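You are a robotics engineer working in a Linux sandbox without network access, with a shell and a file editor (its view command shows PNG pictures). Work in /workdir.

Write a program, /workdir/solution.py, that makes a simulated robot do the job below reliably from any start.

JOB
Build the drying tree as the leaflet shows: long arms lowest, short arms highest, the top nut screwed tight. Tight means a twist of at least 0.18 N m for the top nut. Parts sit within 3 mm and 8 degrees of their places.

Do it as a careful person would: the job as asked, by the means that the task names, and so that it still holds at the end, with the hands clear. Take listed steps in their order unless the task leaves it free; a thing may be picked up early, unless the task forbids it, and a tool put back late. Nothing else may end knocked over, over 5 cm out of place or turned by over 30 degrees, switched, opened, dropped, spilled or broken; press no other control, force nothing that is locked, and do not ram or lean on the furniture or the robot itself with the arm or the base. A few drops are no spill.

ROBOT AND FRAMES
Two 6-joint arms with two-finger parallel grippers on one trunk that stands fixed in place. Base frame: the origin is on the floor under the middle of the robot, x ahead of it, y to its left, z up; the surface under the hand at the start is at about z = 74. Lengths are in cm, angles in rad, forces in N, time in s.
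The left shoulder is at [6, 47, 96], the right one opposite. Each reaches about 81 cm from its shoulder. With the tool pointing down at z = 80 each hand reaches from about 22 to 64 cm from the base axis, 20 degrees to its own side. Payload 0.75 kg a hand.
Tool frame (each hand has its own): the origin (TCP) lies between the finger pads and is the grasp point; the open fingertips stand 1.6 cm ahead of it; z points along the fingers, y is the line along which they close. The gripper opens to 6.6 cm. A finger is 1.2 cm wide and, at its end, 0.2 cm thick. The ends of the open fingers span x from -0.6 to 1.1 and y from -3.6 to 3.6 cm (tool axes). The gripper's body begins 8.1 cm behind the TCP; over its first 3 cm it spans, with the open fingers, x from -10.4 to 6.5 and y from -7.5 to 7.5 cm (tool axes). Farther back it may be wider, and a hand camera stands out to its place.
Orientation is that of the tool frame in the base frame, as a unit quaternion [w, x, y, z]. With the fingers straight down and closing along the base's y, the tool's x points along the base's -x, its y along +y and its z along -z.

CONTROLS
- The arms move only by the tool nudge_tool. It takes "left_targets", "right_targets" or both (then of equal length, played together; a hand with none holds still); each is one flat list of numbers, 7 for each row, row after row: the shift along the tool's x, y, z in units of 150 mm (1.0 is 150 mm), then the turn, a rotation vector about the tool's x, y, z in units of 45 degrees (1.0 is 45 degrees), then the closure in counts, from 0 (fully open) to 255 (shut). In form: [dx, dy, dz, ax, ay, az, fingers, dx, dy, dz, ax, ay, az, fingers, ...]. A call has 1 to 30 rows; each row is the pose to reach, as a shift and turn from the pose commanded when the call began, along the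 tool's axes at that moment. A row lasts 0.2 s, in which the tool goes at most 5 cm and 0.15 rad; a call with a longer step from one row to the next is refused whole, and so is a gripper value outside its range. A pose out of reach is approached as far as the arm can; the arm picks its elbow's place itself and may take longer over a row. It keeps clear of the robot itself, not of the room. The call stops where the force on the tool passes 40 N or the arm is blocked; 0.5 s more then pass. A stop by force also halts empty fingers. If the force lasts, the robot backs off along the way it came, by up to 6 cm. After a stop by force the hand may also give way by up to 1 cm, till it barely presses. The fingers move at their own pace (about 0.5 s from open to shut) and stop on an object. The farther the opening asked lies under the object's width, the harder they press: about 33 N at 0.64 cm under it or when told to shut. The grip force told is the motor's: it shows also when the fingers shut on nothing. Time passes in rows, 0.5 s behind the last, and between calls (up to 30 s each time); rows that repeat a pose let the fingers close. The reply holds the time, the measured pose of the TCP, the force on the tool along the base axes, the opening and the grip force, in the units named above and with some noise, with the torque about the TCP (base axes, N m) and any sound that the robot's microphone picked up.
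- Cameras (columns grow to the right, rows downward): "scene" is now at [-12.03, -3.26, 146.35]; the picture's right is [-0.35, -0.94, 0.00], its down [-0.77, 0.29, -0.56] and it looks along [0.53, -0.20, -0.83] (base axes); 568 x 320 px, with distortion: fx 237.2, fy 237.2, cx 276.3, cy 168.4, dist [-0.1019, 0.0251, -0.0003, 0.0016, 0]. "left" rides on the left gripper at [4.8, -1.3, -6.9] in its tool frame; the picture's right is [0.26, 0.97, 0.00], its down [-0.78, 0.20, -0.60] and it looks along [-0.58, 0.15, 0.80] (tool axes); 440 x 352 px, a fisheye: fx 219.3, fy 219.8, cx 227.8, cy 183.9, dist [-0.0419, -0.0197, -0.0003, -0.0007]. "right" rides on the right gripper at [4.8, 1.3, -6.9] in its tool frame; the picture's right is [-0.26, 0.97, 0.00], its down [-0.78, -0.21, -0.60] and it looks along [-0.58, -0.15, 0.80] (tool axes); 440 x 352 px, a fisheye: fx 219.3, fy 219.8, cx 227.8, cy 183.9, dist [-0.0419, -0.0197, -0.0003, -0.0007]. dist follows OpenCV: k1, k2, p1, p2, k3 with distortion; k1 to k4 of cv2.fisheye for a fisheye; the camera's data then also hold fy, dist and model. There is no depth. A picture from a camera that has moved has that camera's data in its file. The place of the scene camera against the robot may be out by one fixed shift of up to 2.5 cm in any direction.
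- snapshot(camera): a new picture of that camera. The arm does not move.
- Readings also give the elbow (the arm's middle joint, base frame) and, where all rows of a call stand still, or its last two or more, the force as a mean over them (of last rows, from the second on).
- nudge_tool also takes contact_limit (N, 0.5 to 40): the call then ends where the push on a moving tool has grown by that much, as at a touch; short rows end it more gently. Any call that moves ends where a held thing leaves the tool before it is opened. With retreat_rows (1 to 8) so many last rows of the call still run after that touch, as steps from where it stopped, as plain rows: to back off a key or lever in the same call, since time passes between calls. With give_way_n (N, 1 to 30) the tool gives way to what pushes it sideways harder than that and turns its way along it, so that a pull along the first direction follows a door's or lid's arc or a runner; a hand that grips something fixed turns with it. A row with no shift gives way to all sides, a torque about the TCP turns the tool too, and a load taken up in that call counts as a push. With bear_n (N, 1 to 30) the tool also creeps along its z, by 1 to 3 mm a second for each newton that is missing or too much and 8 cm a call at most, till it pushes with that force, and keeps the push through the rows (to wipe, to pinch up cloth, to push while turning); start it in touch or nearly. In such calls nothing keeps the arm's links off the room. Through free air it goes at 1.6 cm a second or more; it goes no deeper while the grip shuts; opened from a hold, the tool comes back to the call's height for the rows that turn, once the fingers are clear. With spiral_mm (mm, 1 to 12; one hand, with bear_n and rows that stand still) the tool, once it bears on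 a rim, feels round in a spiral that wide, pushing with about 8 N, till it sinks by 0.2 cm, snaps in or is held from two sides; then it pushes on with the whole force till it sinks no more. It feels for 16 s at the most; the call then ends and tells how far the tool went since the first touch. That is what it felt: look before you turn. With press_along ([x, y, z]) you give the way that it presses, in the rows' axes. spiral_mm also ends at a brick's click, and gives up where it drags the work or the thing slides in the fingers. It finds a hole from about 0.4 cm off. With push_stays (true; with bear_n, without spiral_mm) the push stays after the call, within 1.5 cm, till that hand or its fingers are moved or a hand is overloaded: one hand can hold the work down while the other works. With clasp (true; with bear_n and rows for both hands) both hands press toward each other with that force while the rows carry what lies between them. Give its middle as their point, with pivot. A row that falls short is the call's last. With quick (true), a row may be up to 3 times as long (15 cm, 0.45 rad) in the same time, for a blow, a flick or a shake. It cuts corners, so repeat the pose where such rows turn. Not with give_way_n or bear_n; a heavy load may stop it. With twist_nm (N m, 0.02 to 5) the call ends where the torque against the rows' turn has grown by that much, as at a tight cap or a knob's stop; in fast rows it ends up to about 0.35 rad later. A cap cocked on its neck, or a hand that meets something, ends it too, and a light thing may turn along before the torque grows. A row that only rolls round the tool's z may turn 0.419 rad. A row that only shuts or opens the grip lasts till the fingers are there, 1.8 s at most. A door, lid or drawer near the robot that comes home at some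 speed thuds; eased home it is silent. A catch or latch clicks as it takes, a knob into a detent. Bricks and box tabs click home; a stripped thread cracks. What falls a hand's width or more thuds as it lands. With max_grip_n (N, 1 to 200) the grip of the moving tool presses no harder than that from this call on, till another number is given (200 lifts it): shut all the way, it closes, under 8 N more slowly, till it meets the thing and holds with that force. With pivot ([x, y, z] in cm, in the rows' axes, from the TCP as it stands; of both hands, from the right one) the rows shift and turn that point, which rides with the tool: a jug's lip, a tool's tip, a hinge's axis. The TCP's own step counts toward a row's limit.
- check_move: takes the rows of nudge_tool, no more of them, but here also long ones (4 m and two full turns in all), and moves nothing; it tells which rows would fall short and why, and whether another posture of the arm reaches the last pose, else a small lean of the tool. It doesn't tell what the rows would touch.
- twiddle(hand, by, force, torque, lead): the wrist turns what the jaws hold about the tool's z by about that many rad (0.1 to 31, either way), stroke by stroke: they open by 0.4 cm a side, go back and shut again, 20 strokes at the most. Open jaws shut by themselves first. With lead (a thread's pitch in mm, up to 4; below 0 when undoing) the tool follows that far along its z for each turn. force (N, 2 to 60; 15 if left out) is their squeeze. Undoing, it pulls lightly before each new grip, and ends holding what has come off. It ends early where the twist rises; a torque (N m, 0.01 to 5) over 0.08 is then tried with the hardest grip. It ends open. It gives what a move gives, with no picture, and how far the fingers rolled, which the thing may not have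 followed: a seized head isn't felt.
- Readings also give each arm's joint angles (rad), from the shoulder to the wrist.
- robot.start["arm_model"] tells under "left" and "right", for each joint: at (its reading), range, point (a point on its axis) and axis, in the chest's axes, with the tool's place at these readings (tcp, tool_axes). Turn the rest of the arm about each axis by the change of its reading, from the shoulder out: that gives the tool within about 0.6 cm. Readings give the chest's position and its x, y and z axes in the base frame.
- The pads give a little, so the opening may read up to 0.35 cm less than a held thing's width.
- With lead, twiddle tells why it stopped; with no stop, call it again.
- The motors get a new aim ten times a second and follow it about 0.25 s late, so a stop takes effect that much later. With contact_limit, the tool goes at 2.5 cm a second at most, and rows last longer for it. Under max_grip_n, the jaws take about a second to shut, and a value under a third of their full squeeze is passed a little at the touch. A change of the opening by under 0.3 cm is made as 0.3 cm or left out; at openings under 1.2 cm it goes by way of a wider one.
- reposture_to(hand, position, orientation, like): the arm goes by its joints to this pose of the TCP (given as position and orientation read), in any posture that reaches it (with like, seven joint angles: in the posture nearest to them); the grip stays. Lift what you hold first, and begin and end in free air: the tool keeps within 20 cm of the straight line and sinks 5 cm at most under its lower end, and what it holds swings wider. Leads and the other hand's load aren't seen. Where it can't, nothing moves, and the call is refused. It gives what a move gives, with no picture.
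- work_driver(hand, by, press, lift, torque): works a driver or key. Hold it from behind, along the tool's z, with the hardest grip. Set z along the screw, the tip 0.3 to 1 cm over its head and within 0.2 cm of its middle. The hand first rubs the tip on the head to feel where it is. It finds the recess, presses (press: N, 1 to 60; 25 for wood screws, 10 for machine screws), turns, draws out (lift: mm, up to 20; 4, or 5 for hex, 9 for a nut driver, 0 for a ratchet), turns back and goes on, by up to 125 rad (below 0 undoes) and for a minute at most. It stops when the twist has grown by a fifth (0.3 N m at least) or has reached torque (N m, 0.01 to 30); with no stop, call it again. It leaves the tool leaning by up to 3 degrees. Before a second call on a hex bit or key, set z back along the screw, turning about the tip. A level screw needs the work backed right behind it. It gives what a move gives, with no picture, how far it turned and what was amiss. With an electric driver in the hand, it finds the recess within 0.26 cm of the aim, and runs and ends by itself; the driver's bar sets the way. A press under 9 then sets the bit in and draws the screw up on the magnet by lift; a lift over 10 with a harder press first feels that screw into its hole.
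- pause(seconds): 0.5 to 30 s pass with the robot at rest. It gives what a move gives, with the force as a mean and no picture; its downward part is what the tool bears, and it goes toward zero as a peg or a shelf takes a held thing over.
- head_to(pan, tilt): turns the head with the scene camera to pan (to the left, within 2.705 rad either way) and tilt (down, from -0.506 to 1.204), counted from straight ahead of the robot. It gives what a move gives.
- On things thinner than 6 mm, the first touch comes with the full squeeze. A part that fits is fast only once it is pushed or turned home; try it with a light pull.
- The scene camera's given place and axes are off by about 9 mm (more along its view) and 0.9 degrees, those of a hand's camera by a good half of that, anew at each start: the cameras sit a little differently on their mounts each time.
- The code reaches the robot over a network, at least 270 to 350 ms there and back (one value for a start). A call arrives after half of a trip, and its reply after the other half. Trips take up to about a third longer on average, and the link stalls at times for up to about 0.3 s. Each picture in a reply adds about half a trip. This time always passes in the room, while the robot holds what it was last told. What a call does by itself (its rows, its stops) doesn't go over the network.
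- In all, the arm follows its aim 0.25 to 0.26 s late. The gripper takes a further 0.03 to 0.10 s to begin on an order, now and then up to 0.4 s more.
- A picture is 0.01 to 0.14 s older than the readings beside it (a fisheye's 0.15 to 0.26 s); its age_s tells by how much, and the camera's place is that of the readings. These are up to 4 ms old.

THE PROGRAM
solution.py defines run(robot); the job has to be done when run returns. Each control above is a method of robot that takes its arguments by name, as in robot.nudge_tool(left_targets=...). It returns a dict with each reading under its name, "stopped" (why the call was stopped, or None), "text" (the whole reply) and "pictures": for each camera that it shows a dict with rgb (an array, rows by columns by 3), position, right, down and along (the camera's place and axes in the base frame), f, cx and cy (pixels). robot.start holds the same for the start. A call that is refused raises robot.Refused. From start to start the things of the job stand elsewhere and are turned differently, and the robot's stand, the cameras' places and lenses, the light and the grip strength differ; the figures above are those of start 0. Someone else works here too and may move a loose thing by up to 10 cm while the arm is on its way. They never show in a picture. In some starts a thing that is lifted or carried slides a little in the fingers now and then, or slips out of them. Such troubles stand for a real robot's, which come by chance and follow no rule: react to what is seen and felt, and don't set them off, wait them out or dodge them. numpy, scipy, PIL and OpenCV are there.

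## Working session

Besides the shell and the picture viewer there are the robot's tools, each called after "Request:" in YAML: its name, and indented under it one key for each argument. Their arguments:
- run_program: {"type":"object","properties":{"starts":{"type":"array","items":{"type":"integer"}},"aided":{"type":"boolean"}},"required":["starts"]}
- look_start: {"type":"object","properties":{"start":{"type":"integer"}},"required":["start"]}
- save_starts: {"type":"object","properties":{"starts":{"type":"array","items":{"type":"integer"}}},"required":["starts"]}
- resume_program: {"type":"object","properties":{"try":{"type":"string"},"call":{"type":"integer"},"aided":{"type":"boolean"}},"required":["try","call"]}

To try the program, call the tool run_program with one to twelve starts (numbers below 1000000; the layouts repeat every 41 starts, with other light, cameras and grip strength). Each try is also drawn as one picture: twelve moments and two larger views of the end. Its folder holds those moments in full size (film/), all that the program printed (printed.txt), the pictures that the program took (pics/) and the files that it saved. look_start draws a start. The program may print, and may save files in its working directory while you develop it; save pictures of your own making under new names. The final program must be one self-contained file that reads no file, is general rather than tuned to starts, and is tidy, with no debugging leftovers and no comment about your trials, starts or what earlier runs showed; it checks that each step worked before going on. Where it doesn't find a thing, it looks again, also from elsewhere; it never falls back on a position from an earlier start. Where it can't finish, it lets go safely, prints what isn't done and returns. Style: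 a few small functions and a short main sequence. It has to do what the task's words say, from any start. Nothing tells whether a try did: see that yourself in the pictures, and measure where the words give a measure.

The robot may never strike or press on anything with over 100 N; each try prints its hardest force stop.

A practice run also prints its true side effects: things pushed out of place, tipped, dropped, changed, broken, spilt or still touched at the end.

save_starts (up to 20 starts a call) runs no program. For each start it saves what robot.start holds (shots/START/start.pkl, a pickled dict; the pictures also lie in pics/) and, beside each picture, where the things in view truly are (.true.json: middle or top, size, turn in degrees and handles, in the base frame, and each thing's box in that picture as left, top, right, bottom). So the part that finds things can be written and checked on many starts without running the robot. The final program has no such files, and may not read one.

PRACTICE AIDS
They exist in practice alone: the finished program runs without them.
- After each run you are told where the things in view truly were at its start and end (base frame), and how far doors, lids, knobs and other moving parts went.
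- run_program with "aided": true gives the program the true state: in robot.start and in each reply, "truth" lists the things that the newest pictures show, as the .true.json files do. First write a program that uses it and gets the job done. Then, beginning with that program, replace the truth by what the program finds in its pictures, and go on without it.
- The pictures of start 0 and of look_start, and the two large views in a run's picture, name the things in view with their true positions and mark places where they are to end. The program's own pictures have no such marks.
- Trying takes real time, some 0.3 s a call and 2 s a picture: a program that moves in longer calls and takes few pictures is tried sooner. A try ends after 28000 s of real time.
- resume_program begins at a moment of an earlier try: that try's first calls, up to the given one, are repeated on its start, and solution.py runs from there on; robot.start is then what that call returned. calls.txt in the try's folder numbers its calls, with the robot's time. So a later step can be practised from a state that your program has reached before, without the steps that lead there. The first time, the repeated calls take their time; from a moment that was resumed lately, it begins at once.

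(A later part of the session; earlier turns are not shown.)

```bash
cd /workdir; cat src/p8b_handling.py
```

```text
# ------------------------------------------------------------------ taking and passing a part

def find_near(scene, part, views, its_leeway):
    """Corrects a part's pose by some pictures from close by."""
    guesses = [nudged(part.T, part.middle, step) for step in scene.chance.multivariate_normal(np.zeros(6), its_leeway, 12)]
    if not refit(part, views, its_leeway, scene.parts, guesses):
        raise Lost(part, "is not where it was seen")


def squared(hold, grip):
    """The pose nearest to a hold in which the part lies flat between the pads."""
    return nudged(grip.hold, PAD, screw(pose(-PAD) @ hold @ inverse(grip.hold) @ pose(PAD)) * [1, 0, 1, 0, 1, 0])


def take(scene, hand, part, grip, its_leeway):
    """Looks at a part from close by, closes the jaws on it and checks that they hold it."""
    if hand.closure:
        hand.jaws(OPEN, max_grip_n=200)
    travel(scene, hand, joints_for(hand.side, backed(part.T @ inverse(grip.hold), 4.5)))
    views = []
    for far in (2.4, 1.0):
        views.append(scene.look(hand))
        find_near(scene, part, views, its_leeway)
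        T = part.T @ inverse(grip.hold)
        if Space(scene, hand, [part]).fitted(grip.width + SPARE).clearance(joints_for(hand.side, T)) < -0.3:
            raise NoWay(f"the {part.kind} cannot be taken as it lies now")
        hand.closure = 255 * max(1 - (grip.width + SPARE) / OPEN, 0)
        hand.glide(backed(T, far), speed=0.6)
    hand.settle(T @ pose(PAD), pose(PAD))
    hand.jaws(0)
    if abs(hand.width + 0.1 - grip.width) > 0.3:
        hand.jaws(grip.width + SPARE)
        hand.glide(backed(hand.tool, 4), speed=1)
        raise Lost(part, "was missed by the jaws")
    hand.held, hand.grip, hand.hold = part, grip, squared(inverse(hand.tool) @ part.T, grip)


def let_go(hand, spare=1.0):
    """Opens the jaws a little and draws back."""
    hand.held = None
    hand.relax()
    hand.jaws(hand.grip.width + spare)
    hand.glide(backed(hand.tool, 3.5), speed=0.8)


def take_from_table(scene, hand, part, grip):
    scene.tries.update([(part, hand), (part, hand, grip)])
    park(scene, hand.fellow)
    take(scene, hand, part, grip, leeway((0.8, 0.8, 0.25), (0.02, 0.02, 0.1)))


def check_hold(scene, hand, views):
    """Measures how the part sits in the jaws."""
    part = Part(hand.held.kind, squared(hand.hold, hand.grip))
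    about_pads = tied([part], PAD, leeway((0.25, 0.02, 0.25), (0, 0.15, 0)), 0.3)
    guesses = [nudged(part.T, PAD, np.array([x, 0, z, 0, turn, 0])) for x, z, turn in scene.chance.normal(0, (0.5, 0.5, 0.25), (25, 3))]
    seen = refit(part, [view.inside for view in views], about_pads, guesses=guesses)
    hand.hold, hand.held.T = part.T, hand.tool @ part.T
    return seen


def hand_over(scene, giver, wanted):
    """Passes the held part to the other hand, into the first of the wanted grips that can be met; tells whether it did."""
    taker, part = giver.fellow, giver.held
    check_hold(scene, giver, [scene.look(giver)])
    for grip in [grip for grip in wanted if room_between(giver, giver.hold, giver.width, grip) > 0.8][:12]:
        posture = meeting(scene, giver, grip)
        if posture is None:
            continue
        park(scene, taker)
        travel(scene, giver, posture)
        try:
            take(scene, taker, part, grip, leeway(0.5, 0.03))
        except (Lost, NoWay):
            if not giver.held:
                raise
            check_hold(scene, giver, [scene.look(giver)])
            continue
        let_go(giver, SPARE)
        park(scene, giver)
        return True
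    park(scene, taker)
    return False


# ------------------------------------------------------------------ fitting a part onto another

SEARCH = [(0, 0)] * 2 + [0.1 * np.sqrt(1 + 0.7 * k) * spin(2, 2.4 * k)[:2, 0] for k in range(30)]


def places_on(base, kind):
    """Where a part belongs on its base, in every way that it fits."""
    if "arm" in kind:
        return HOLES
    height = {"dish": 1.2, "hub": 7.5}.get(kind, 3.0 if base.kind == "foot" else 9.5)
    count = SHAPES[kind].turns or 12
    return [pose((0, 0, height), (0, 0, ("post" in kind) * np.pi / 4 + 2 * np.pi * k / count)) for k in range(count)]


def mouths_of(base, kind):
    """How high over its place a part meets each rim that it has to pass, the highest first."""
    tops = base.shape.high[::-1, -1] - places_on(base, kind)[0][2, 3]
    return [1.8] if "arm" in kind else list(tops[tops > 0.5])


def stem_at(scene, seat):
    """The parts of the tree's stem that are next to a point."""
    return [part for part in scene.tree if "arm" not in part.kind and Bulk([part]).distance(seat[None]) < 2]


def close_views(scene, hand, seat, first):
    """A picture of the stem round a seat, with two more from a little aside."""
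    spots = np.vstack([part.skin for part in stem_at(scene, seat)]) + 0.15 * UP
    spots = spots[(length(spots[:, :2] - seat[:2]) < 3.5) & (spots[:, 2] > seat[2] - 0.3)]
    asides = [pose(step) @ hand.tool for step in scene.chance.uniform((-5, -5, -1), (5, 5, 3), (600, 3))]
    return [first] + look_over(scene, hand, spots, 2, asides, [first], margin=1.1, apart=3)


def measure_stem(scene, hand, base, place, views):
    """Corrects the tree's pose by some pictures of the stem round a place."""
    seat = (base.T @ place)[:3, 3]
    group = stem_at(scene, seat)
    trial, others = [Part(part.kind, part.T) for part in group], [part for part in scene.parts if part not in (hand.held, *group)]
    fit(trial, views, [tied(trial, seat, leeway((0.6, 0.6, 0.3), (0.025, 0.025, 0.05)))], [leeway(0.02, 0.002)] * len(views),
        others + trial, (12, 9, 6, 4, 2.5, 1.5, 1.5))
    good, seen = np.sum([support(part, views, others + trial) for part in trial], axis=0)
    if good < 0.4 * max(seen, 60):
        raise Lost(base, "is not where it was seen")
    moved = pose((trial[group.index(base)].T @ place)[:3, 3] - seat)
    for part in scene.tree:
        part.T = trial[group.index(part)].T if part in group else moved @ part.T


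def line_up(scene, hand, base, place, mouth):
    """Takes the held part over its place, and measures it and, unless it is the dish and hides all, its base."""
    travel(scene, hand, joints_for(hand.side, raised(base.T @ place @ inverse(hand.hold), mouth + 1.5)))
    view = scene.look(hand)
    check_hold(scene, hand, [view])
    if hand.held.kind != "dish":
        view.clear = view.inside.without([Part(hand.held.kind, hand.hold)]).clear
        views = close_views(scene, hand, (base.T @ place)[:3, 3], view)
        measure_stem(scene, hand, base, place, views)
        check_hold(scene, hand, views[-2:])
    travel(scene, hand, joints_for(hand.side, raised(base.T @ place @ inverse(hand.hold), mouth + 1.2)), 0.6)


def height_over(goal, hand):
    return (inverse(goal) @ hand.tool @ hand.hold)[2, 3]


def rise(hand, mouth, aim, height):
    """Lifts the held part clear of a rim."""
    for lead in 0.013 + 0.005 * np.arange(6):
        if height_over(mouth, hand) > height:
            break
        hand.dip(aim, hand.hold, -height - 0.15, lead)


def thread(hand, mouth):
    """Pecks about with the held part till it drops over a rim; tells whether it did."""
    depth, pecks = {"nut": (0.38, 12), "dish": (0.62, 32)}.get(hand.held.kind, (0.62, 12))
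    hand.glide(mouth @ pose((0, 0, 0.5)), hand.hold, speed=0.3)
    touch = 0.0
    for aside in SEARCH[:pecks]:
        aim = mouth @ pose((*aside, touch))
        rise(hand, mouth, aim, touch + 0.3)
        hand.dip(aim, hand.hold, 0.65, wiggle=0.04)
        if height_over(mouth, hand) < min(touch, 0) - 0.3:
            hand.dip(mouth @ pose(screw(inverse(mouth) @ hand.tool @ hand.hold)[:3]), hand.hold, 0.45, wiggle=0.04)
            if height_over(mouth, hand) < -depth:
                return length(gap(mouth, hand.held.T)[:2]) < 0.7
        touch = np.clip(height_over(mouth, hand), -0.3, 0.3)
    return False


def slide(hand, goal):
    """Lowers the held part along the goal's axis, wiggling and pushing where it sticks."""
    stalls = 0
    while stalls < 3 and (left := height_over(goal, hand)) > (0.08 if stalls == 0 else -0.3):
        aside = (inverse(goal) @ hand.tool @ hand.hold)[:2, 3] / 2
        to = goal @ pose((*aside, max(left - 0.7, -0.2 if stalls == 0 else left - 0.3)))
        aims = [joints_for(hand.side, to @ spin(2, 0.05 * way) @ inverse(hand.hold))
                for way in ((0, 1, 1, -1, -1, 0.5, -0.5, 0, 0) if stalls else (0, 0, 0))]
        lead = FRICTION * np.tanh((aims[-1] - hand.q) / 0.003) + hand.effort(-UP * (1 + 2.5 * stalls), hand.hold)
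        hand.play([(hand.q + aims[0]) / 2 + lead] + [aim + lead for aim in aims], pressing=True)
        stalls = stalls + 1 if left - height_over(goal, hand) < 0.1 else 0


def height_left(scene, part, base, place, views):
    """How high a part that was let go sits over its place, measured against the stem."""
    seat = (base.T @ place)[:3, 3]
    group = stem_at(scene, seat)
    others = [other for other in scene.parts if other not in (part, *group)]

    def tried(height):
        trial = [Part(part.kind, base.T @ place @ pose((0, 0, height))), *(Part(other.kind, other.T) for other in group)]
        together = tied(trial, seat, leeway(0.3, 0.03))
        together[:6, :6] += tied(trial[:1], seat, leeway((0.01, 0.01, 0.3), 0.03))
        fit(trial, views, [together], [leeway(0.02, 0.002)] * len(views), others + trial, (9, 6, 4, 2.5, 1.5, 1.5))
        good, seen = np.transpose([support(thing, views, others + trial) for thing in trial])
        return ((good - 0.35 * seen).sum() - 4 * (height > 0) * len(views), good[0] / max(seen[0], 40), trial[0].T,
                inverse(trial[1 + group.index(base)].T @ place))

    _, part.share, part.T, back = max(map(tried, (0, 0.6, 1.4, 2.4)), key=lambda result: result[0])
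    return (back @ part.T)[2, 3]


def push_home(scene, hand, base, place):
    """Slides the held part down to its place and lets go; if it is seen to sit higher, it is taken again. Tells whether it is home."""
    part = hand.held
    for _ in range(2):
        slide(hand, base.T @ place)
        let_go(hand)
        view = scene.look(hand)
        height = height_left(scene, part, base, place, [view])
        if abs(height) > 0.17 or part.share < 0.55:
            height = height_left(scene, part, base, place, close_views(scene, hand, (base.T @ place)[:3, 3], view))
        if part.share < 0.4 or height < -0.4:
            raise Lost(part, "has not stayed on the tree")
        if height < 0.24:
            return True
        take(scene, hand, part, hand.grip, leeway(0.15, 0.02))
    return False


def screw_down(scene, hand, base, place):
    """Runs the nut down its thread with a light grip, stroke by stroke, and then tightens it with a firm one."""
    nut, hand.held, reach = hand.held, None, 2.3
    for _ in range(20):
        hand.jaws(0, max_grip_n=8)
        free = hand.roll(reach - hand.rolled, twist_nm=0.12)
        hand.relax()
        hand.jaws(4.3)
        hand.roll(-reach - hand.rolled)
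        find_near(scene, nut, [scene.look(hand)], leeway(0.3, 0.04))
        height = (inverse(base.T @ place) @ nut.T)[2, 3]
        over = pose(nut.T[:3, 3] + (3.3 - min(height, 0)) * UP, hand.tool[:3, :3])
        for _ in range(3):
            if length(gap(hand.tool, over)[:3]) > 0.15:
                hand.dip(over, np.eye(4), 0)
        if not free and height < 0.3 and tighten(hand):
            let_go(hand, 1.2)
            return True
    raise Trouble("the nut does not come tight")


def tighten(hand):
    """Turns the nut in small steps till the twist is well over what counts as tight; tells whether it got there."""
    hand.jaws(0, max_grip_n=200)
    twists = [0]
    while len(twists) < 70 and min(twists[-2:]) < 0.37 and hand.width > 2.9:
        hand.roll(0.015)
        twists.append(hand.twist)
    return min(twists[-2:]) >= 0.37


def put_on(scene, hand, base, place):
    """Fits the held part and tells whether that worked; if it is still in the hand, it is lifted clear again."""
    mouths, fasten = mouths_of(base, hand.held.kind), screw_down if hand.held.kind == "nut" else push_home
    line_up(scene, hand, base, place, mouths[0])
    try:
        return all(thread(hand, base.T @ place @ pose((0, 0, mouth))) for mouth in mouths) and fasten(scene, hand, base, place)
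    finally:
        if hand.held:
            hand.glide(raised(hand.held.T, mouths[0] + 1.3 - height_over(base.T @ place, hand)), hand.hold, speed=0.3)
```

```bash
cd /workdir; cat src/p8c_planning.py src/p9_main.py
```

```text
# ------------------------------------------------------------------ planning the tree and the room for it

HANDOVER, HOPELESS = 2.0, 9.0  # the strain of passing a part on, and of having to put it down again
SLACK = 0.35  # how much of the planned margins a part's true seat in the jaws may use up


def seating(tree, kind):
    """The part of a tree that the next one of a kind goes onto, and the places on it that are still free."""
    base = [part for part in tree if part.kind in (["hub"] if "arm" in kind else ["foot", "post", "top post"])][-1]
    return base, [place for place in places_on(base, kind)
                  if all(length(gap(part.T, base.T @ place)[:3]) > 1 for part in tree if part.kind == kind)]


def completed(tree):
    """The tree as it will be."""
    tree = list(tree)
    for kind in ORDER[len(tree):]:
        base, places = seating(tree, kind)
        tree.append(Part(kind, base.T @ places[0]))
    return tree


def handy(hand, part, foot):
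    """Whether a hand is near enough to the foot to fit a part; an arm it can always pass on."""
    return "arm" in part.kind or length((foot.T[:3, 3] - hand.shoulder)[:2]) < {"nut": 49, "dish": 69}.get(part.kind, 62)


def lifting_room(scene, part):
    """For some ways to lift a part straight up if no other lay about: the hand, and the balls that it passes through."""
    if getattr(part, "lifted_from", None) is not part.T:
        ways, part.lifted_from, part.rooms = pickings(scene.imagined(without=scene.loose), part), part.T, []
        for hand in scene.hands:
            own = [grip for _, its_hand, grip in ways if its_hand is hand]
            for grip in own[:6] + own[6::len(own) // 18 + 1]:
                postures = [joints_for(hand.side, raised(part.T, height) @ inverse(grip.hold)) for height in (0, 4, 8, 12)]
                balls = [hand.balls(q, min(grip.width + SPARE, OPEN)) for q in postures]
                part.rooms.append((hand, np.vstack([np.r_[some[:-14:2], some[-14:-3]] for some in balls])))
    return part.rooms


def shut_in(scene, parts, tree):
    """Those of some parts that a tree would keep from being lifted straight up by a hand that can use them."""
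    bulk = Bulk(tree)

    def free(part):
        rising = np.vstack([part.skin[::2] + height * UP for height in np.arange(0, 16, 1.5)])
        return bulk.distance(rising).min() > 0.7 and any(
            handy(hand, part, tree[0]) and (bulk.distance(room[:, :3]) - room[:, 3]).min() > 1.1 for hand, room in part.rooms)

    return [part for part in parts if lifting_room(scene, part) and not free(part)]


def next_places(scene, kind):
    """The base for the next part of a kind, and those places on it that shut in the fewest of its fellows."""
    built = scene.planned[:ORDER.index(kind, len(scene.tree))]
    base, places = seating(built, kind)
    if "arm" in kind and base in scene.tree:
        fellows = [part for part in scene.loose if part.kind == kind]
        harm = [len(shut_in(scene, fellows, built + [Part(kind, base.T @ place)])) for place in places]
        places = [place for place, count in zip(places, harm) if count == min(harm)]
    return base, places


def fitting(scene, hand, kind, seat, grip, hold, slack=0.0):
    """The strain of fitting a part that is held so on a seat (a base and places), and the easiest of those places."""
    base, places = seat
    goals = [base.T @ place for place in places]
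    total, k = placing(Space(scene, hand, other=NOTHING), grip, hold, goals, mouths_of(base, kind)[0], slack)
    return (total if grip.fits else np.inf), places[k]


def fitting_grips(scene, kind):
    """For each hand the grips with which it can fit the next part of a kind, easiest first, with their strain."""
    seat, found = next_places(scene, kind), {}
    for hand in scene.hands:
        strains = [(grip, fitting(scene, hand, kind, seat, grip, grip.hold)[0]) for grip in grips(kind) if grip.fits]
        found[hand] = dict(sorted((pair for pair in strains if pair[1] < np.inf), key=lambda pair: pair[1]))
    return found


def rating(scene, kind):
    """A function that tells how much work is left once a hand has a part of this kind in some grip."""
    usable = fitting_grips(scene, kind)

    @cache
    def ranking(hand, passes):
        return sorted((grip for grip in grips(kind) if work(hand, grip, passes) < HOPELESS), key=lambda grip: work(hand, grip, passes))

    @cache
    def work(hand, grip, passes=2 * ("arm" in kind)):
        if grip in usable[hand] or not passes:
            return usable[hand].get(grip, HOPELESS)
        return next((HANDOVER + work(hand.fellow, taken, passes - 1) for taken in ranking(hand.fellow, passes - 1)
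                     if room_between(hand, grip.hold, grip.width, taken) > 1.3), HOPELESS)

    return work


# ------------------------------------------------------------------ moving loose parts

def covered(scene, part):
    rising = np.vstack([part.skin + height * UP for height in np.arange(0.7, 4, 0.7)])
    return Bulk([other for other in scene.parts if other is not part]).distance(rising).min() < -0.2


def liftings(scene, parts, work=lambda hand, grip: 0):
    """The ways to lift one of some parts, best first; a way that has been tried counts as worse."""
    ways = [(total + work(hand, grip) + scene.tries[part, hand, grip] + 0.5 * scene.tries[part, hand], hand, part, grip)
            for part in parts if not covered(scene, part) for total, hand, grip in pickings(scene, part)]
    return sorted(ways, key=lambda way: way[0])


def lift(scene, ways, parts):
    """Picks a part up in the best of some ways; if there is none, picks up what is in the way of the parts."""
    if not ways:
        near = sorted((part for part in scene.loose if part.kind != "foot"), key=lambda part: Bulk(parts).distance(part.skin).min())
        near = [part for part in near if part not in parts][:5]
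        ways = liftings(scene, [part for part in near if liftings(scene.imagined(without=[part]), parts)]) or liftings(scene, near[:2])
    if not ways:
        raise NoWay(f"no hand can get at the {parts[0].kind}")
    _, hand, part, grip = ways[0]
    take_from_table(scene, hand, part, grip)
    hand.glide(raised(hand.tool, 3.5), speed=0.8)


def rests(kind):
    """The ways in which a part is put on the table."""
    shape = SHAPES[kind]
    turns = [spin(0, np.pi / 2), spin(0, -np.pi / 2), spin(1, 1.85 / shape.high[0, 0])] if "arm" in kind else [np.eye(4)]
    return [raised(T, TABLE - carry(T, shape.points)[:, 2].min()) for T in turns]


def free_spots(scene, hand):
    """Places for the held part that the hand reaches, clear of all things and of the planned tree: (strain, part there)."""
    kind, chance, space = hand.held.kind, scene.chance, Space(scene, hand, other=NOTHING)
    empty, planned, ways = space.fitted(hand.width + SPARE), Bulk(scene.planned), rests(kind)
    for _ in range(4000):
        part = Part(kind, pose(chance.uniform((26, -62, 0), (64, 62, 0)), chance.uniform(-np.pi, np.pi) * UP) @ ways[chance.integers(len(ways))])
        T, skin = part.T @ inverse(hand.hold), part.skin
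        if hand.room(joints_for(hand.side, T)) > 0.08 and skin[:, 0].min() > 25 and abs(skin[:, 1]).max() < 64:
            room = min(space.bulk.distance(skin).min(), planned.distance(skin).min(), space.gaps(layer(0, skin), table=False).min())
            if room > 2 and (total := strain(empty, (T, backed(T, 3.5), raised(T, 3)), (0.05, 0.7, 0.7))) < np.inf:
                yield total + 0.25 * max(7 - room, 0) + 0.01 * length(part.middle - hand.held.middle), part


def best_spot(scene, hand):
    """Where the held part is out of the way and easy to fetch when its turn comes, or else easy for the other hand to move on."""
    kind, work = hand.held.kind, rating(scene, hand.held.kind)
    stage = scene.planned[:len(ORDER) - 1 - ORDER[::-1].index(kind)]
    now, then = scene.imagined(without=[hand.held]), scene.imagined(stage[len(scene.tree):], [hand.held])

    def fetching(part):
        later = not shut_in(then, [part], stage)
        return 5 * (not later) + min([way[0] for way in liftings(then if later else now, [part], work)], default=20)

    spots = sorted(itertools.islice(free_spots(scene, hand), 200), key=lambda spot: spot[0])
    across = sorted(spots, key=lambda spot: spot[0] + 0.2 * length(spot[1].middle - hand.fellow.shoulder))
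    outside = itertools.islice((spot for spot in spots[:60] if not shut_in(then, [spot[1]], stage)), 10)
    if not spots:
        raise NoWay(f"there is no room to put the {kind} down")
    return min([*outside, *across[:8]], key=lambda spot: spot[0] + fetching(spot[1]))[1].T


def set_down(scene, hand):
    """Puts the held part on the table."""
    part = hand.held
    park(scene, hand.fellow)
    check_hold(scene, hand, [scene.look(hand)])
    goal = raised(best_spot(scene, hand), 0.05)
    travel(scene, hand, joints_for(hand.side, raised(goal, 3) @ inverse(hand.hold)))
    check_hold(scene, hand, [scene.look(hand)])
    hand.glide(raised(goal, 0.6), hand.hold)
    hand.settle(goal, hand.hold)
    let_go(hand, SPARE)
    part.T = raised(goal, -0.05)


def clear_away(scene, in_the_way):
    """Sets parts aside for as long as a function names some that are in the way; none is moved more than thrice."""
    while parts := [part for part in in_the_way() if scene.tries[part] < 3]:
        ways = sorted(liftings(scene, parts), key=lambda way: not handy(way[1], way[2], scene.planned[0]))
        scene.tries.update([ways[0][2]] if ways else parts)
        with suppress(NoWay):
            lift(scene, ways, parts)
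        if scene.holder:
            set_down(scene, scene.holder)


def fetch(scene, kind):
    """Gets a part of this kind into a hand that can fit it; those that the tree would shut in come first."""
    for _ in range(10):
        hand = scene.holder
        if hand is None:
            parts, work = [part for part in scene.loose if part.kind == kind], rating(scene, kind)
            if not parts:
                raise Trouble(f"no {kind} has been found")
            lift(scene, liftings(scene, shut_in(scene, parts, scene.planned), work) or liftings(scene, parts, work), parts)
        elif hand.held.kind != kind:
            set_down(scene, hand)
        elif fitting(scene, hand, kind, next_places(scene, kind), hand.grip, hand.hold, SLACK)[0] < np.inf:
            return hand
        else:
            work = partial(rating(scene, kind), hand.fellow)
            if not ("arm" in kind and hand_over(scene, hand, sorted((grip for grip in grips(kind) if work(grip) < HOPELESS), key=work))):
                set_down(scene, hand)
    raise Trouble(f"the {kind} cannot be taken so that it can be fitted")


# ------------------------------------------------------------------ the foot's site

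REACH = 46.5  # how far from its shoulder a hand can turn the nut on the finished tree


def way_to(foot, site):
    """The foot at some points of the straight way to a site."""
    way = gap(foot.T, site)
    return [Part("foot", nudged(foot.T, foot.T[:3, 3], way * share)) for share in np.linspace(1, 0, int(length(way[:2]) / 3) + 1, False)]


def on_the_way(scene, way):
    """The loose parts that the foot, or the hand on it, would meet on a way."""
    bulk = Bulk(way)
    return [part for part in scene.loose
            if part.kind != "foot" and bulk.distance(part.skin).min() < (2 if "post" in part.kind else 0.8)]


def choose_site(scene, foot):
    """Where the foot is to stand: within a hand's reach for the nut, no arm pointing at its shoulder, little to clear away."""
    sites, space = [], Space(scene.imagined(without=scene.parts), scene.hands[0], other=NOTHING)
    for hand, far, bearing in itertools.product(scene.hands, (REACH, REACH - 1.5, REACH - 3), np.arange(0.3, 1.1, 0.025)):
        bearing *= MIRROR[hand.side][1, 1]
        place = hand.shoulder[:2] + far * spin(2, bearing)[:2, 0]
        for yaw in bearing + np.array([1, 3]) * np.pi / 8:
            turn = (yaw - screw(foot.T)[5] + np.pi / 4) % (np.pi / 2) - np.pi / 4
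            site = pose((*place, TABLE), (screw(foot.T)[5] + turn) * UP)
            way = way_to(foot, site)
            if place[0] > 30.5 and space.gaps(np.array([(*part.T[:2, 3], TABLE + 1, 8) for part in way]), table=False).min() > 0.5:
                sites.append((0.04 * length(place - foot.T[:2, 3]) + 0.7 * abs(turn)
                              + 0.12 * length(place - hand.fellow.shoulder[:2]) + 2 * (hand.side == "left"), site))
    best = (np.inf, None)
    for cost, site in sorted(sites, key=lambda pair: pair[0]):
        if cost < best[0]:
            tree, others = completed([Part("foot", site)]), [part for part in scene.loose if part.kind not in ("foot", "dish")]
            early = [part for part in others if part.kind == "long arm"]
            moved = {*on_the_way(scene, way_to(foot, site)), *shut_in(scene, early, tree[:4]),
                     *shut_in(scene, [part for part in others if part not in early], tree)}
            best = min(best, (cost + sum(3 if "arm" in part.kind and part.T[2, 2] > 0.9 else 1 for part in moved), site),
                       key=lambda pair: pair[0])
    if best[1] is None:
        raise NoWay("the foot cannot be slid to within reach")
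    return best[1]


def drag(scene, foot, goal):
    """Slides the foot, which is too heavy to carry, by its collar; the jaws close along the way that it goes."""
    way, ways = gap(foot.T, goal), []
    for total, hand, grip in pickings(scene, foot):
        start, end = foot.T @ inverse(grip.hold), goal @ inverse(grip.hold)
        total += strain(Space(scene, hand, [foot], NOTHING).fitted(grip.width + SPARE), (end, backed(end, 3.5)), (0.05, 0.7))
        if total < np.inf and abs(joints_for(hand.side, start) - joints_for(hand.side, end)).max() < 1.5:
            ways.append((total + 3 * abs(start[:3, 0] @ unit(way[:3])) + 0.3 * scene.tries[foot, hand, grip], hand, grip))
    if not ways:
        raise NoWay("no hand can slide the foot")
    _, hand, grip = min(ways, key=lambda way: way[0])
    take_from_table(scene, hand, foot, grip)
    start, pull = foot.T, 4 * UP + 3 * unit(way[:3])
    way = gap(start, goal) * [1, 1, 1, 1, 1, 1.6]  # the pads slip on the collar as they turn it
    for share in [*np.linspace(0, 1, int(max(length(way[:3]) / 1.3, abs(way[5]) / 0.1)) + 2)[1:], 1, 1, 1]:
        to = nudged(start, start[:3, 3], way * share)
        aim = joints_for(hand.side, to @ inverse(hand.hold))
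        aim += FRICTION * np.sign(aim - hand.q) + hand.effort(pull, hand.hold)
        hand.play(np.linspace(hand.q + hand.lead, aim, 6)[1:], pressing=True)
        miss = gap(foot.T, to)[:3] * [1, 1, 0]
        pull = (pull + miss).clip(-16, 16)
        if share == 1 and length(miss) < 0.4:
            break
    let_go(hand, SPARE)
    foot.T = pose((*foot.T[:2, 3], TABLE), screw(foot.T)[5] * UP)
    find_near(scene, foot, [scene.look(hand)], leeway((0.6, 0.6, 0.2), (0.005, 0.005, 0.3)))


# ------------------------------------------------------------------ the job

def place_foot(scene):
    foot = next((part for part in scene.parts if part.kind == "foot"), None)
    if foot is None:
        raise Trouble("no foot has been found")
    site = choose_site(scene, foot)
    way = way_to(foot, site)
    scene.planned = completed([Part("foot", site)]) + way
    clear_away(scene, lambda: on_the_way(scene, way))
    if on_the_way(scene, way):
        raise Trouble("no room can be made for the foot")
    for _ in range(10):
        miss = gap(foot.T, site)
        if length(miss[:2]) < 0.9 and abs(miss[5]) < 0.19:
            return scene.tree.append(foot)
        stages = max(np.ceil(length(miss[:2]) / 8), 1)
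        drag(scene, foot, nudged(foot.T, foot.T[:3, 3], miss * [1, 1, 0, 0, 0, 1] / stages))
    raise Trouble("the foot does not come to its site")


def add_part(scene, kind):
    """Makes room for the next part, fetches it and fits it."""
    scene.planned = completed(scene.tree)
    stage = scene.planned[:ORDER.index(kind) + 4 if "arm" in kind else len(scene.tree) + 1]
    clear_away(scene, lambda: shut_in(scene, [part for part in scene.loose if part.kind != kind], stage))
    for _ in range(4):
        hand = fetch(scene, kind)
        part, (base, places) = hand.held, next_places(scene, kind)
        place = fitting(scene, hand, kind, (base, places), hand.grip, hand.hold, SLACK)[1]
        if put_on(scene, hand, base, place):
            part.T = base.T @ place
            return scene.tree.append(part)
    raise Trouble(f"the {kind} does not go onto the {base.kind}")


def recover(scene, trouble):
    """Empties the hands and looks at how things stand now."""
    if isinstance(trouble, Dropped) and trouble.part in scene.loose:
        scene.parts.remove(trouble.part)
    while scene.holder:
        set_down(scene, scene.holder)
    look_again(scene, trouble.part.middle if isinstance(trouble, Lost) else None)


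def build(scene, kind):
    """One step of the leaflet, tried again after each trouble."""
    trouble = None
    for _ in range(8):
        try:
            if trouble:
                recover(scene, trouble)
            return place_foot(scene) if kind == "foot" else add_part(scene, kind)
        except Trouble as new:
            trouble = new
    raise trouble


def withdraw(scene):
    """Puts down what the hands hold and takes them clear."""
    for hand in scene.hands:
        with suppress(Trouble):
            if hand.held:
                set_down(scene, hand)
        with suppress(Trouble):
            hand.held = None
            hand.jaws(OPEN)
            park(scene, hand)


def run(robot):
    scene = Scene(robot)
    try:
        survey(scene)
        for kind in ORDER:
            build(scene, kind)
    except Trouble as trouble:
        print(f"Not finished: {trouble}. Still to be fitted: {', '.join(ORDER[len(scene.tree):])}.")
    withdraw(scene)
```

```bash
cd /workdir; for f in dev/dry.py dev/fake.py dev/job.py dev/trace.py dev/logbot.py dev/lib.py dev/det.py dev/dsum.sh dev/sub.py dev/see.py dev/slips.py; do echo "#### $f"; cat $f; done
```

```text
#### dev/dry.py
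exec(open('/workdir/dev/lib.py').read())
import traceback
from scipy.spatial.transform import Rotation as Rot
exec(open('/workdir/dev/trace.py').read())
class Fake:
    class Refused(Exception): pass
    def __init__(s,run):
        s.start=Stub(run).start; s.r=dict(s.start); s.n=0; s.clock=0; s.T={}; s.floor={'left':0,'right':0}; s.states={}
        for h in ('left','right'):
            w,*v=unit(np.array(s.start[h+'_orientation'],float)); s.T[h]=pose(s.start[h+'_position'],unit(np.array(v))*2*np.arctan2(length(v),w))
    def nudge_tool(s,**k):
        s.n+=1
        for h in ('left','right'):
            if h+'_targets' in k:
                R=np.reshape(k[h+'_targets'],(-1,7)); assert len(R)<=30,len(R); s.clock+=len(R)*.2+1; P=[np.eye(4)]+[unscrew(r[:6]*np.repeat([15,np.pi/4],3)) for r in R]
                for a,b in zip(P,P[1:]):
                    g=gap(a,b)
                    if length(g[:3])>5 or length(g[3:])>(.419 if length(g[:3])<.01 else .15): raise s.Refused(str(g))
                hand=s.scene.hands[h=='right']; q=joints_for(h,tool_at(h,hand.read+hand.lead)@P[-1]); d=q-hand.read; q=hand.read+d-d.clip(-FRICTION,FRICTION)
                s.T[h]=tool_at(h,q); s.r[h+'_position']=s.T[h][:3,3]; s.r[h+'_orientation']=np.roll(Rot.from_matrix(s.T[h][:3,:3]).as_quat(),1); s.r[h+'_grip_width']=max(s.floor[h],6.6*(1-R[-1,6]/255))
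        s.r['stopped']=None; return dict(s.r)
    def snapshot(s,camera):
        s.n+=1; s.clock+=.6; h=s.scene.hands[camera=='right']; T=tool_at(camera,h.read)@h.stated_mount
        return {'pictures':{camera:{**s.start['pictures'][camera],'position':T[:3,3],'right':T[:3,0],'down':T[:3,1],'along':T[:3,2]}}}
find_near=lambda *a:None; check_hold=lambda *a:True; fit=lambda *a:None; support=lambda *a:(100,100); height_left=lambda *a:0; mark=lambda *a:None
look_again=lambda *a:None
def screw_down(scene,hand,goal): let_go(hand)
def slide(hand,goal): hand.glide(goal,hand.hold)
def thread(hand,mouth,depth): hand.glide(mouth,hand.hold); hand.robot.clock+=15; return True
traced('take',lambda s,h,p,g,l:s.robot.floor.__setitem__(h.side,g.width-.1))
_follow=Hand.follow
def follow(h,path,**k):
    sp=Space(h.robot.scene,h); q0=h.q; c=[sp.clearance(q) for q in np.linspace(q0,path[-1],25)]
    if min(c[1:])<min(0.0,c[0]-.1): print('   !! clearance',np.round(c[0],2),np.round(min(c),2),np.round(c[-1],2),traceback.extract_stack()[-3].name)
    _follow(h,path,**k)
Hand.follow=follow
_route=Space.route
def why(sp,q):
    balls=sp.hand.balls(q,sp.width); load=layer(0.1,carry(tool_at(sp.hand.side,q),sp.load)); B=np.r_[balls[:-3],load]; g=sp.gaps(B); k=g.argmin()
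    outer,own=np.r_[balls[:-14],load],np.r_[balls[-9:],BASES]; it=(cdist(outer[:,:3],own[:,:3])-own[:,3]-outer[:,3:]).min()
    return f'q {q} tool {tool_at(sp.hand.side,q)[:3,3]} gap {g[k]:.2f} ball {k}/{len(balls)} {B[k]} bulk {(sp.bulk.distance(B[:,:3])-B[:,3]).min():.2f} other {(cdist(B[:,:3],sp.other[:,:3])-sp.other[:,3]-B[:,3:]).min():.2f} self {it:.2f}'
def route(sp,goal,margin):
    try: return _route(sp,goal,margin)
    except NoWay:
        for q in (sp.hand.q,goal): print('      ',why(sp,q),'out',len(sp.way_out(q,margin,True)))
        pickle.dump((state_of(sp.scene),sp.hand.side,goal,margin),open(f'/workdir/tmp/fail_{RUN}.pkl','wb'))
        if STOP: sys.exit()
        raise
Space.route=route
import os; STOP=os.environ.get('STOP')
def scene_of(run):
    P,H,V,things=pickle.load(open(f'/workdir/tmp/det_{run}.pkl','rb')); sc=Scene(Fake(run)); sc.robot.scene=sc; sc.parts=[Part(*p) for p in P]; sc.things=things
    for h,d in zip(sc.hands,H): h.offset,h.mount,h.white,h.vivid=d
    return sc
def dry(run):
    global RUN; RUN=run; sc=scene_of(run); print('=====',run)
    try:
        for kind in ORDER: build(sc,kind)
        withdraw(sc); _say(sc,'DONE')
    except Exception: traceback.print_exc(limit=-4,file=sys.stdout); _say(sc,'FAILED')
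    return sc
if __name__=='__main__':
    for run in sys.argv[1:]: dry(run)
#### dev/fake.py
class Fake:
    """kinematic stand-in for the robot: no pictures change"""
    def __init__(s,run):
        s.start=Stub(run).start; s.r=dict(s.start); s.n=0; s.rows=0; s.T={}
        for h in ('left','right'):
            w,*v=unit(np.array(s.start[h+'_orientation'],float)); s.T[h]=pose(s.start[h+'_position'],unit(np.array(v))*2*np.arctan2(length(v),w))
    def nudge_tool(s,**k):
        from scipy.spatial.transform import Rotation as Rot
        s.n+=1
        for h in ('left','right'):
            if h+'_targets' in k:
                R=np.reshape(k[h+'_targets'],(-1,7)); assert len(R)<=30,len(R); s.rows+=len(R); P=[np.eye(4)]+[unscrew(r[:6]*np.repeat([15,np.pi/4],3)) for r in R]
                for a,b in zip(P,P[1:]): g=gap(a,b); assert length(g[:3])<=5 and length(g[3:])<=.15,g
                s.T[h]=s.T[h]@P[-1]; s.r[h+'_position']=s.T[h][:3,3]; s.r[h+'_orientation']=np.roll(Rot.from_matrix(s.T[h][:3,:3]).as_quat(),1); s.r[h+'_grip_width']=6.6*(1-R[-1,6]/255)
        s.r['stopped']=None; return dict(s.r)
    def snapshot(s,camera): return s.start
#### dev/job.py


# ---- dev only: the whole job with a trace file
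OUT = open('trace.txt', 'w')
COUNT = Counter()
def _d(A, B):
    g = screw(inverse(A) @ B); return f'{g[:3].round(2)} {np.degrees(g[3:]).round(1)}'
def _keep(**k): KEPT.update(k)
KEPT = {}
traced('find_near', lambda s, p, v, l: _keep(T=p.T), lambda o, s, p, v, l: _say(s, f'      near {p.kind} {_d(KEPT["T"], p.T)} share {p.share:.2f}'))
def _after_hold(o, s, h, v):
    g = gap(KEPT['hold'], h.hold); big = length(carry(inverse(KEPT['hold']), PAD) - carry(inverse(h.hold), PAD)) > .35 or length(g[3:]) > .08
    _say(s, f'      hold {"SLID " * bool(big)}{o} pad {(carry(inverse(h.hold), PAD) - carry(inverse(KEPT["hold"]), PAD)).round(2)} turn {np.degrees(g[3:]).round(1)} w {h.width}')
traced('check_hold', lambda s, h, v: _keep(hold=h.hold), _after_hold)
traced('take', None, lambda o, s, h, p, g, l: _say(s, f'    taken pad off {(carry(inverse(h.hold), PAD) - carry(inverse(g.hold), PAD)).round(2)} turn {np.degrees(gap(g.hold, h.hold)[3:]).round(1)} w {h.width}'))
traced('line_up', lambda s, h, b, pl, m: _keep(base=b.T), lambda o, s, h, b, pl, m: _say(s, f'    base moved {_d(KEPT["base"], b.T)} tilt {np.degrees(b.T[:2, 2]).round(1)}'))
_dip = Hand.dip
def _counted_dip(h, goal, held, depth, *a, **k):
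    COUNT['pecks'] += int(depth == 0.65); _dip(h, goal, held, depth, *a, **k)
    if depth > 0 and 'mouth' in KEPT: KEPT['dips'].append(screw(inverse(KEPT['mouth']) @ h.tool @ held)[:3].round(2).tolist())
Hand.dip = _counted_dip
traced('thread', lambda h, m: _keep(pecks=COUNT['pecks'], mouth=m, dips=[]), lambda o, h, m: _say(h.robot.scene, f'    thread {o} pecks {COUNT["pecks"] - KEPT["pecks"]} {KEPT["dips"]}'))
traced('slide', None, lambda o, h, g: _say(h.robot.scene, f'    slid {_d(g, h.tool @ h.hold)} F {h.force}'))
traced('height_left', None, lambda o, s, p, b, pl, v: _say(s, f'    height left {o:.2f} share {p.share:.2f} views {len(v)}'))
traced('tighten', None, lambda o, h: _say(h.robot.scene, f'    tighten {o} twist {h.twist:.2f} w {h.width}'))
traced('recover', lambda s, t: (COUNT.update(['troubles']), mark(s)))
traced('look_again', None, lambda o, s, *a: _say(s, f'  looked again, missing {dict(missing(s.parts))}'))
traced('build', None, lambda o, s, k: s.robot.save())
LAST, PATIENCE = 21, 6
class Enough(Exception): pass
_recover = recover
def recover(s, t):
    if COUNT['troubles'] >= PATIENCE: _say(s, f'GIVING UP at {t}'); raise Enough(f'too many troubles, the last: {t}')
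    _recover(s, t)
def job(scene):
    try:
        if not scene.parts: survey(scene); _say(scene, f'surveyed, missing {dict(missing(scene.parts))}')
        for kind in ORDER[len(scene.tree):LAST]: build(scene, kind)
    except Enough as t: return print(t)
    except Trouble as t: _say(scene, f'FAILED {t}'); print('FAILED', t)
    finally: print(len(scene.tree), 'parts', dict(COUNT))
    withdraw(scene)
def run(robot): guarded(Scene(LogRobot(robot)), job)
#### dev/trace.py


# ---- dev only: step trace
OUT = sys.stdout
def _tilt(T): return round(float(np.degrees(np.arccos(np.clip(-T[2, 2], -1, 1)))))
def _name(p): return f'{p.kind}@{p.middle[0]:.0f},{p.middle[1]:.0f}' + ('' if p.T[2, 2] > .95 else f'(up {p.T[2, 2]:.1f})')
def _say(scene, text):
    r = scene.robot; print(f'[{r.n}|{getattr(r, "clock", 0):.0f}s|{time.process_time():.0f}c] {text}', flush=True, file=OUT)
def traced(name, before=None, after=None):
    fn = globals()[name]
    def wrapper(*a, **k):
        if before: before(*a, **k)
        out = fn(*a, **k)
        if after: after(out, *a, **k)
        return out
    globals()[name] = wrapper
traced('take', lambda s, h, p, g, l: _say(s, f'  take {_name(p)} {h.side} tilt {_tilt(p.T @ inverse(g.hold))} w{g.width} {"fit" if g.fits else "-"} at {carry(inverse(g.hold), PAD).round(1)}'))
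traced('set_down', lambda s, h: setattr(s, 'putting', h.held), lambda o, s, h: _say(s, f'  put {_name(s.putting)}'))
traced('hand_over', None, lambda o, s, h, w: _say(s, f'  handover {o} ({len(w)} grips)'))
traced('choose_site', None, lambda o, s, f: _say(s, f'  site {screw(o)[[0, 1, 5]]} from {screw(f.T)[[0, 1, 5]]}'))
traced('drag', None, lambda o, s, f, g: _say(s, f'  dragged to {screw(f.T)[[0, 1, 5]]} goal {screw(g)[[0, 1, 5]]}'))
traced('recover', lambda s, t: _say(s, f'TROUBLE {type(t).__name__}: {t}  <{" ".join(f.name for f in traceback.extract_tb(t.__traceback__) if f.name != "wrapper")}>'))
traced('line_up', None, lambda o, s, h, b, pl, m: _say(s, f'  lined up {h.side} tilt {_tilt(h.tool)} room {h.room(h.q):.2f}'))
traced('build', lambda s, k: (mark(s), _say(s, f'{len(s.tree) + 1} {k}')))
#### dev/logbot.py


# ---- dev only
import pickle, time, traceback, sys
np.set_printoptions(suppress=True, linewidth=200, precision=2)
class LogRobot:
    def __init__(s, r, start=None, base=0): s.r = r; s.start = start or r.start; s.Refused = r.Refused; s.log = []; s.base = base; s.states = {}; s.views = []
    def __getattr__(s, name):
        def f(**k):
            r = getattr(s.r, name)(**k); s.log.append((name, k, {**r, 'pictures': {c: {**p, 'rgb': None} for c, p in r.get('pictures', {}).items()}})); return r
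        return f
    @property
    def clock(s): return next((l[2]['clock'] for l in s.log[::-1] if 'clock' in l[2]), 0)
    @property
    def n(s): return s.base + len(s.log)
    def save(s):
        pickle.dump(s.log, open('log.pkl', 'wb')); pickle.dump(s.start, open('start.pkl', 'wb')); pickle.dump(s.states, open('states.pkl', 'wb'))
HAND_KEYS = ('offset', 'lead', 'closure', 'mount', 'white', 'vivid', 'read', 'width', 'hold', 'force', 'grip')
def state_of(scene):
    scene = getattr(scene.robot, '__dict__', {}).get('scene', scene)
    ix = lambda p: None if p is None else scene.parts.index(p)
    return dict(hands=[{**{k: getattr(h, k) for k in HAND_KEYS}, 'grip': h.grip and (h.grip.hold, h.grip.width, h.grip.fits), 'held': ix(h.held)} for h in scene.hands], parts=[(p.kind, p.T.copy()) for p in scene.parts],
                tree=[ix(p) for p in scene.tree], things=scene.things, planned=[(p.kind, p.T) for p in scene.planned[len(scene.tree):]])
def mark(scene, label=''):
    scene.robot.states[scene.robot.n] = state_of(scene)
    if label: print(f'[{scene.robot.n}] {label}')
def set_state(scene, st):
    scene.parts = [Part(k, T) for k, T in st['parts']]; scene.tree = [scene.parts[i] for i in st['tree']]; scene.things = st['things']
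    scene.planned = scene.tree + [Part(*p) for p in st.get('planned', [])]
    for h, d in zip(scene.hands, st['hands']):
        for k in HAND_KEYS: setattr(h, k, d.get(k))
        h.vivid = h.vivid or 1; h.grip = h.grip and Grip(*h.grip); h.held = None if d['held'] is None else scene.parts[d['held']]
def restored(robot, run, n):
    folder = f'/workdir/runs/{run}/'
    scene = Scene(LogRobot(robot, pickle.load(open(folder + 'start.pkl', 'rb')), n)); set_state(scene, pickle.load(open(folder + 'states.pkl', 'rb'))[n]); return scene
_look = Scene.look
def _logged_look(s, h):
    v = _look(s, h); mark(s); v.n = s.robot.n; return v
Scene.look = _logged_look
def guarded(scene, fn):
    t = time.time(); scene.robot.scene = scene
    try: fn(scene)
    except Exception: traceback.print_exc(limit=-4, file=sys.stdout)
    import resource
    mark(scene, f'end; real {time.time() - t:.0f} s, cpu {time.process_time():.0f} s, {resource.getrusage(0).ru_maxrss >> 10} MB'); scene.robot.save()
#### dev/lib.py
import glob,pickle,sys,time
sys.path.insert(0,'/workdir/dev')
from mont import load,mont,crop
for _f in sorted(glob.glob('/workdir/src/p[1-9]*.py')): exec(compile(open(_f).read(),_f,'exec'))
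np.set_printoptions(suppress=True,linewidth=200,precision=2)
class Stub:
    def __init__(s,run): s.start=pickle.load(open(f'/workdir/runs/{run}/start.pkl','rb'))
def overlay(view,parts,others=(),s=2,box=None,rot=True,mask=True):
    rgb=np.uint8(view.rgb.clip(0,255)); im=np.ascontiguousarray(rgb[...,::-1])
    if mask: im=np.uint8(im*np.where(view.clear[...,None]>.5,1,[1,1,.6])+np.where(view.clear[...,None]>.5,0,[40,0,0]).clip(0,255-im))
    box=box or (0,0,440,352); im=cv2.resize(im[box[1]:box[3],box[0]:box[2]],None,fx=s,fy=s,interpolation=cv2.INTER_CUBIC)
    for p in parts:
        for u,v in (view.project(outline_of(p,view,others)[0])-box[:2]+.5)*s-.5: cv2.circle(im,(int(round(u*4)),int(round(v*4))),2,(0,0,255),-1,cv2.LINE_AA,2)
    return np.ascontiguousarray(im[::-1,::-1]) if rot else im
NAMES={'drying tree foot':'foot','drip dish':'dish','threaded top post':'top post','top nut':'nut'}
def truth_of(L):
    T={}
    for n,k,r in L:
        for t in r.get('truth',[]): T[(t['name'],tuple(t['centre']))]=t
    return list(T.values())
def survey_views(run):
    L=load(run); R=Stub(run); hands=[Hand(R,s) for s in ('left','right')]
    pics=[(hands[k['camera']=='right'],r['pictures'][k['camera']]) for n,k,r in L if n=='snapshot' and k['camera']!='scene']
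    for h in hands:
        vs=[View(p,h) for g,p in pics if g is h]; h.white,h.vivid=palette(vs); h.mount=true_mount(vs)
    return L,hands,[View(p,h) for h,p in pics]
def truth_parts(L,kinds=('foot','dish','hub','post','top post','nut')):
    out=[]
    for t in truth_of(L):
        k=NAMES.get(t['name'],t['name'])
        if k in kinds: out.append(Part(k,pose([*t['centre'][:2],TABLE],(0,0,np.radians(t['yaw'])))))
    return out
def topmap(parts,share=None,s=2):
    im=np.zeros((190*s,391*s,3),np.uint8) if share is None else cv2.resize(np.uint8(np.clip(share,0,1)*255),None,fx=s,fy=s,interpolation=cv2.INTER_NEAREST)
    for p in parts:
        for x,y in ((carry(p.T,p.shape.points[::2])[:,:2]-CORNER)/CELL+.5)*s:
            if 0<=x<190*s and 0<=y<391*s: im[int(x),int(y)]=(255,255,255)
    return np.ascontiguousarray(im[::-1,::-1])
def compare(P,L):
    out=[]
    for t in truth_of(L):
        k=NAMES.get(t['name'],t['name']); c=[p for p in P if p.kind==k]
        if k not in SHAPES: continue
        if not c: out.append(f'MISSING {k}'); continue
        p=min(c,key=lambda p:length(p.middle-t['centre'])); d=p.middle-t['centre']; tilt=np.degrees(np.arccos(np.clip(p.T[2,2],-1,1)))
        yaw=(np.degrees(np.arctan2(p.T[1,0],p.T[0,0]))-t['yaw']-45*('post' in k)); per=360/max(p.shape.turns,1); yaw=(yaw+per/2)%per-per/2 if p.shape.turns else 0
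        if length(d[:2])>1.8 or abs(d[2])>.35 or abs(tilt-t['tilt'])>8 or abs(yaw)>7: out.append(f"BAD {k} {t['centre']} d={d} tilt {tilt:.0f}/{t['tilt']} yaw {yaw:.0f}")
    return out
def session(run):
    """scene factory for a logged run: at(n) -> (scene, view or None)"""
    ns=globals(); L=load(run); S=pickle.load(open(f'/workdir/runs/{run}/states.pkl','rb')); base=max(S)-len(L); R=Stub(run)
    def at(n):
        sc=Scene(R); set_state(sc,S[n]); name,k,r=L[n-base-1]; v=None
        if name=='snapshot': h=sc.hands[k['camera']=='right']; sc.robot=type('R',(),{'snapshot':staticmethod(lambda camera:r)}); v=sc.look(h)
        return sc,v
    return L,S,base,at
exec(open('/workdir/dev/t0.py').read())
_s=open('/workdir/dev/logbot.py').read(); exec(_s[:_s.index('_look = Scene.look')])
def surveyed(run):
    L,hands,views=survey_views(run); S=pickle.load(open(f'/workdir/runs/{run}/states.pkl','rb')); st=S[max(S)]
    for h,d in zip(hands,st['hands']): h.offset=d['offset']
    for v in views: v.place()
    return L,hands,views,[Part(*p) for p in st['parts']]
def shot(v,parts=(),others=(),held=None,box=(130,90,330,290),s=3,label=''):
    im=overlay(v,parts,others,s=s,box=box,mask=False); H,W=im.shape[:2]
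    if held:
        for u,w in (v.inside.project(outline_of(held,v.inside)[0])-box[:2]+.5)*s-.5: cv2.circle(im,(W-1-int(round(u)),H-1-int(round(w))),1,(255,0,0),-1)
    cv2.putText(im,str(label),(4,20),0,.7,(0,255,255),2); return im
def snaps(L,base,a,b): return [n for n in range(max(a,base+1),min(b,base+len(L))+1) if L[n-base-1][0]=='snapshot']
#### dev/det.py
from lib import *
def detect(run):
    t=time.process_time(); L,hands,views=survey_views(run); rough_offsets(hands,views); P=[]
    find_parts(views,P,groups=['foot','dish','hub']); calibrate(hands,P,views,.5); calibrate(hands,P,views,.2)
    things=obstacles(views,P); find_parts(views,P,things[-1][1]>1.5); calibrate(hands,P,views,.2); things=obstacles(views,P)
    miss=dict(missing(P))
    print(run,f'{time.process_time()-t:.0f}s',miss,compare(P,L),'nut',[p.T[:2,3] for p in P if p.kind=='nut'],'low',[(p.kind,round(p.share,2)) for p in P if p.share<.66],flush=True)
    pickle.dump(([(p.kind,p.T) for p in P],[(h.offset,h.mount,h.white,h.vivid) for h in hands],[v.T for v in views],things),open(f'/workdir/tmp/det_{run}.pkl','wb'))
def detected(run):
    L,hands,views=survey_views(run); P,H,V,things=pickle.load(open(f'/workdir/tmp/det_{run}.pkl','rb'))
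    for h,d in zip(hands,H): h.offset,h.mount,h.white,h.vivid=d
    for v,T in zip(views,V): v.T=T
    return L,hands,views,[Part(*p) for p in P]
def ortho(views,P=(),h=0):
    acc=np.zeros((*SPOTS.shape[:2],3)); wt=np.zeros(SPOTS.shape[:2])+1e-6
    for v in views:
        s=layer(TABLE+h,SPOTS.reshape(-1,2)); px=v.project(s); w=(pick_out(v.without(P).clear,px)*(30/length(s-v.eye))**4).reshape(wt.shape)
        acc+=w[...,None]*(pick_out(v.rgb,px)/v.hand.white*180).reshape(acc.shape); wt+=w
    return np.uint8((acc/wt[...,None]).clip(0,255))[...,::-1]
if __name__=='__main__':
    for run in sys.argv[1:]: detect(run)
#### dev/dsum.sh
#!/bin/bash
for f in "$@"; do echo "$(basename $f): $(tail -1 $f) takes $(grep -c '  take' $f) hand $(grep -c 'handover True' $f)/$(grep -c 'handover' $f) put $(grep -c '  put' $f) trouble $(grep -c TROUBLE $f) clear $(grep -c '!!' $f) left $(grep -c 'lined up left' $f) $(grep -o 'site.*' $f | head -1)"; grep TROUBLE $f | head -2; done
#### dev/sub.py
def sub(f,a,b):
    f='/workdir/src/'+f if '/' not in f else f
    s=open(f).read(); assert s.count(a)==1,(f,a,s.count(a)); open(f,'w').write(s.replace(a,b))
def between(f,a,b,new):
    f='/workdir/src/'+f if '/' not in f else f
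    s=open(f).read(); i=s.index(a); j=s.index(b,i+1) if b else len(s); open(f,'w').write(s[:i]+new+s[j:])
#### dev/see.py
"""see.py RUN:n,n ... -> tmp/a.png"""
exec(open('/workdir/dev/lib.py').read())
import os
ims=[]; box=eval(os.environ.get('BOX','(130,90,330,290)')); s=int(os.environ.get('S',2))
for arg in sys.argv[1:]:
    run,ns=arg.split(':'); L,S,base,at=session(run)
    ns=snaps(L,base,*map(int,ns.split('-'))) if '-' in ns else map(int,ns.split(','))
    for n in ns:
        sc,v=at(n); h=v.hand
        ims.append(shot(v,[p for p in sc.parts if p is not h.held and length(p.middle-v.eye)<30],[p for p in sc.parts if p is not h.held],h.held and Part(h.held.kind,h.hold),box,s,n))
mont(ims,int(os.environ.get('C',4)))
#### dev/slips.py
"""true motion of held things in the tool's frame"""
exec(open('/workdir/dev/lib.py').read())
def kind_of(t): return NAMES.get(t['name'],t['name'])
def frame_shift(L,S):
    st=S[min(k for k in S if len(S[k]['parts'])>=20)]; P=[Part(*p) for p in st['parts']]; d=[]
    for t in truth_of(L[:80]):
        c=[p for p in P if p.kind==kind_of(t)]
        if c and kind_of(t) in ('hub','dish','foot','post'):
            p=min(c,key=lambda p:length(p.middle-t['centre'])); d.append((*t['centre'][:2],*(p.middle-t['centre'])[:2]))
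    d=np.array(d); A=np.r_[np.c_[np.ones(len(d)),np.zeros(len(d)),-d[:,1]],np.c_[np.zeros(len(d)),np.ones(len(d)),d[:,0]]]
    x=np.linalg.lstsq(A,np.r_[d[:,2],d[:,3]],rcond=None)[0]; return pose((x[0],x[1],0),(0,0,x[2]))
def slips(run):
    L,S,base,at=session(run); F=frame_shift(L,S)
    for k,side in enumerate(('left','right')):
        h=Hand(Stub(run),side); h.offset=S[max(S)]['hands'][k]['offset']; prev=None
        for i,(n,kw,r) in enumerate(L,1+base):
            if side+'_position' not in r: continue
            h.note(r); T=h.tool
            if 'left the tool' in (r['stopped'] or '') and side in r['stopped']: print(run,i,side,'LEFT TOOL',prev and prev[0],'at',T[:3,3].round(0),'since',prev and round(r['clock']-t0))
            if not (r[side+'_grip_force']>5 and h.width>.5): prev=None; continue
            c=[(kind_of(t),carry(inverse(T)@F,t['centre']),t['tilt']) for t in r.get('truth',[])]
            if prev: c=sorted([x for x in c if x[0]==prev[0]],key=lambda x:length(x[1]-prev[1]))
            else: c=sorted(c,key=lambda x:abs(x[1][1])+abs(x[1][2]-1.5)*.3+.1*abs(x[1][0])); t0=r['clock']
            if not c: continue
            if prev and length(c[0][1]-prev[1])>.45 and prev[0]!='foot': print(run,i,side,prev[0],'moved',(c[0][1]-prev[1]).round(1),'tilt',prev[2],c[0][2],'since',round(r['clock']-t0),'travel',round(length(T[:3,3]-pT[:3,3])))
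            prev,pT=c[0],T
if __name__=='__main__':
    for run in sys.argv[1:]: slips(run)
```

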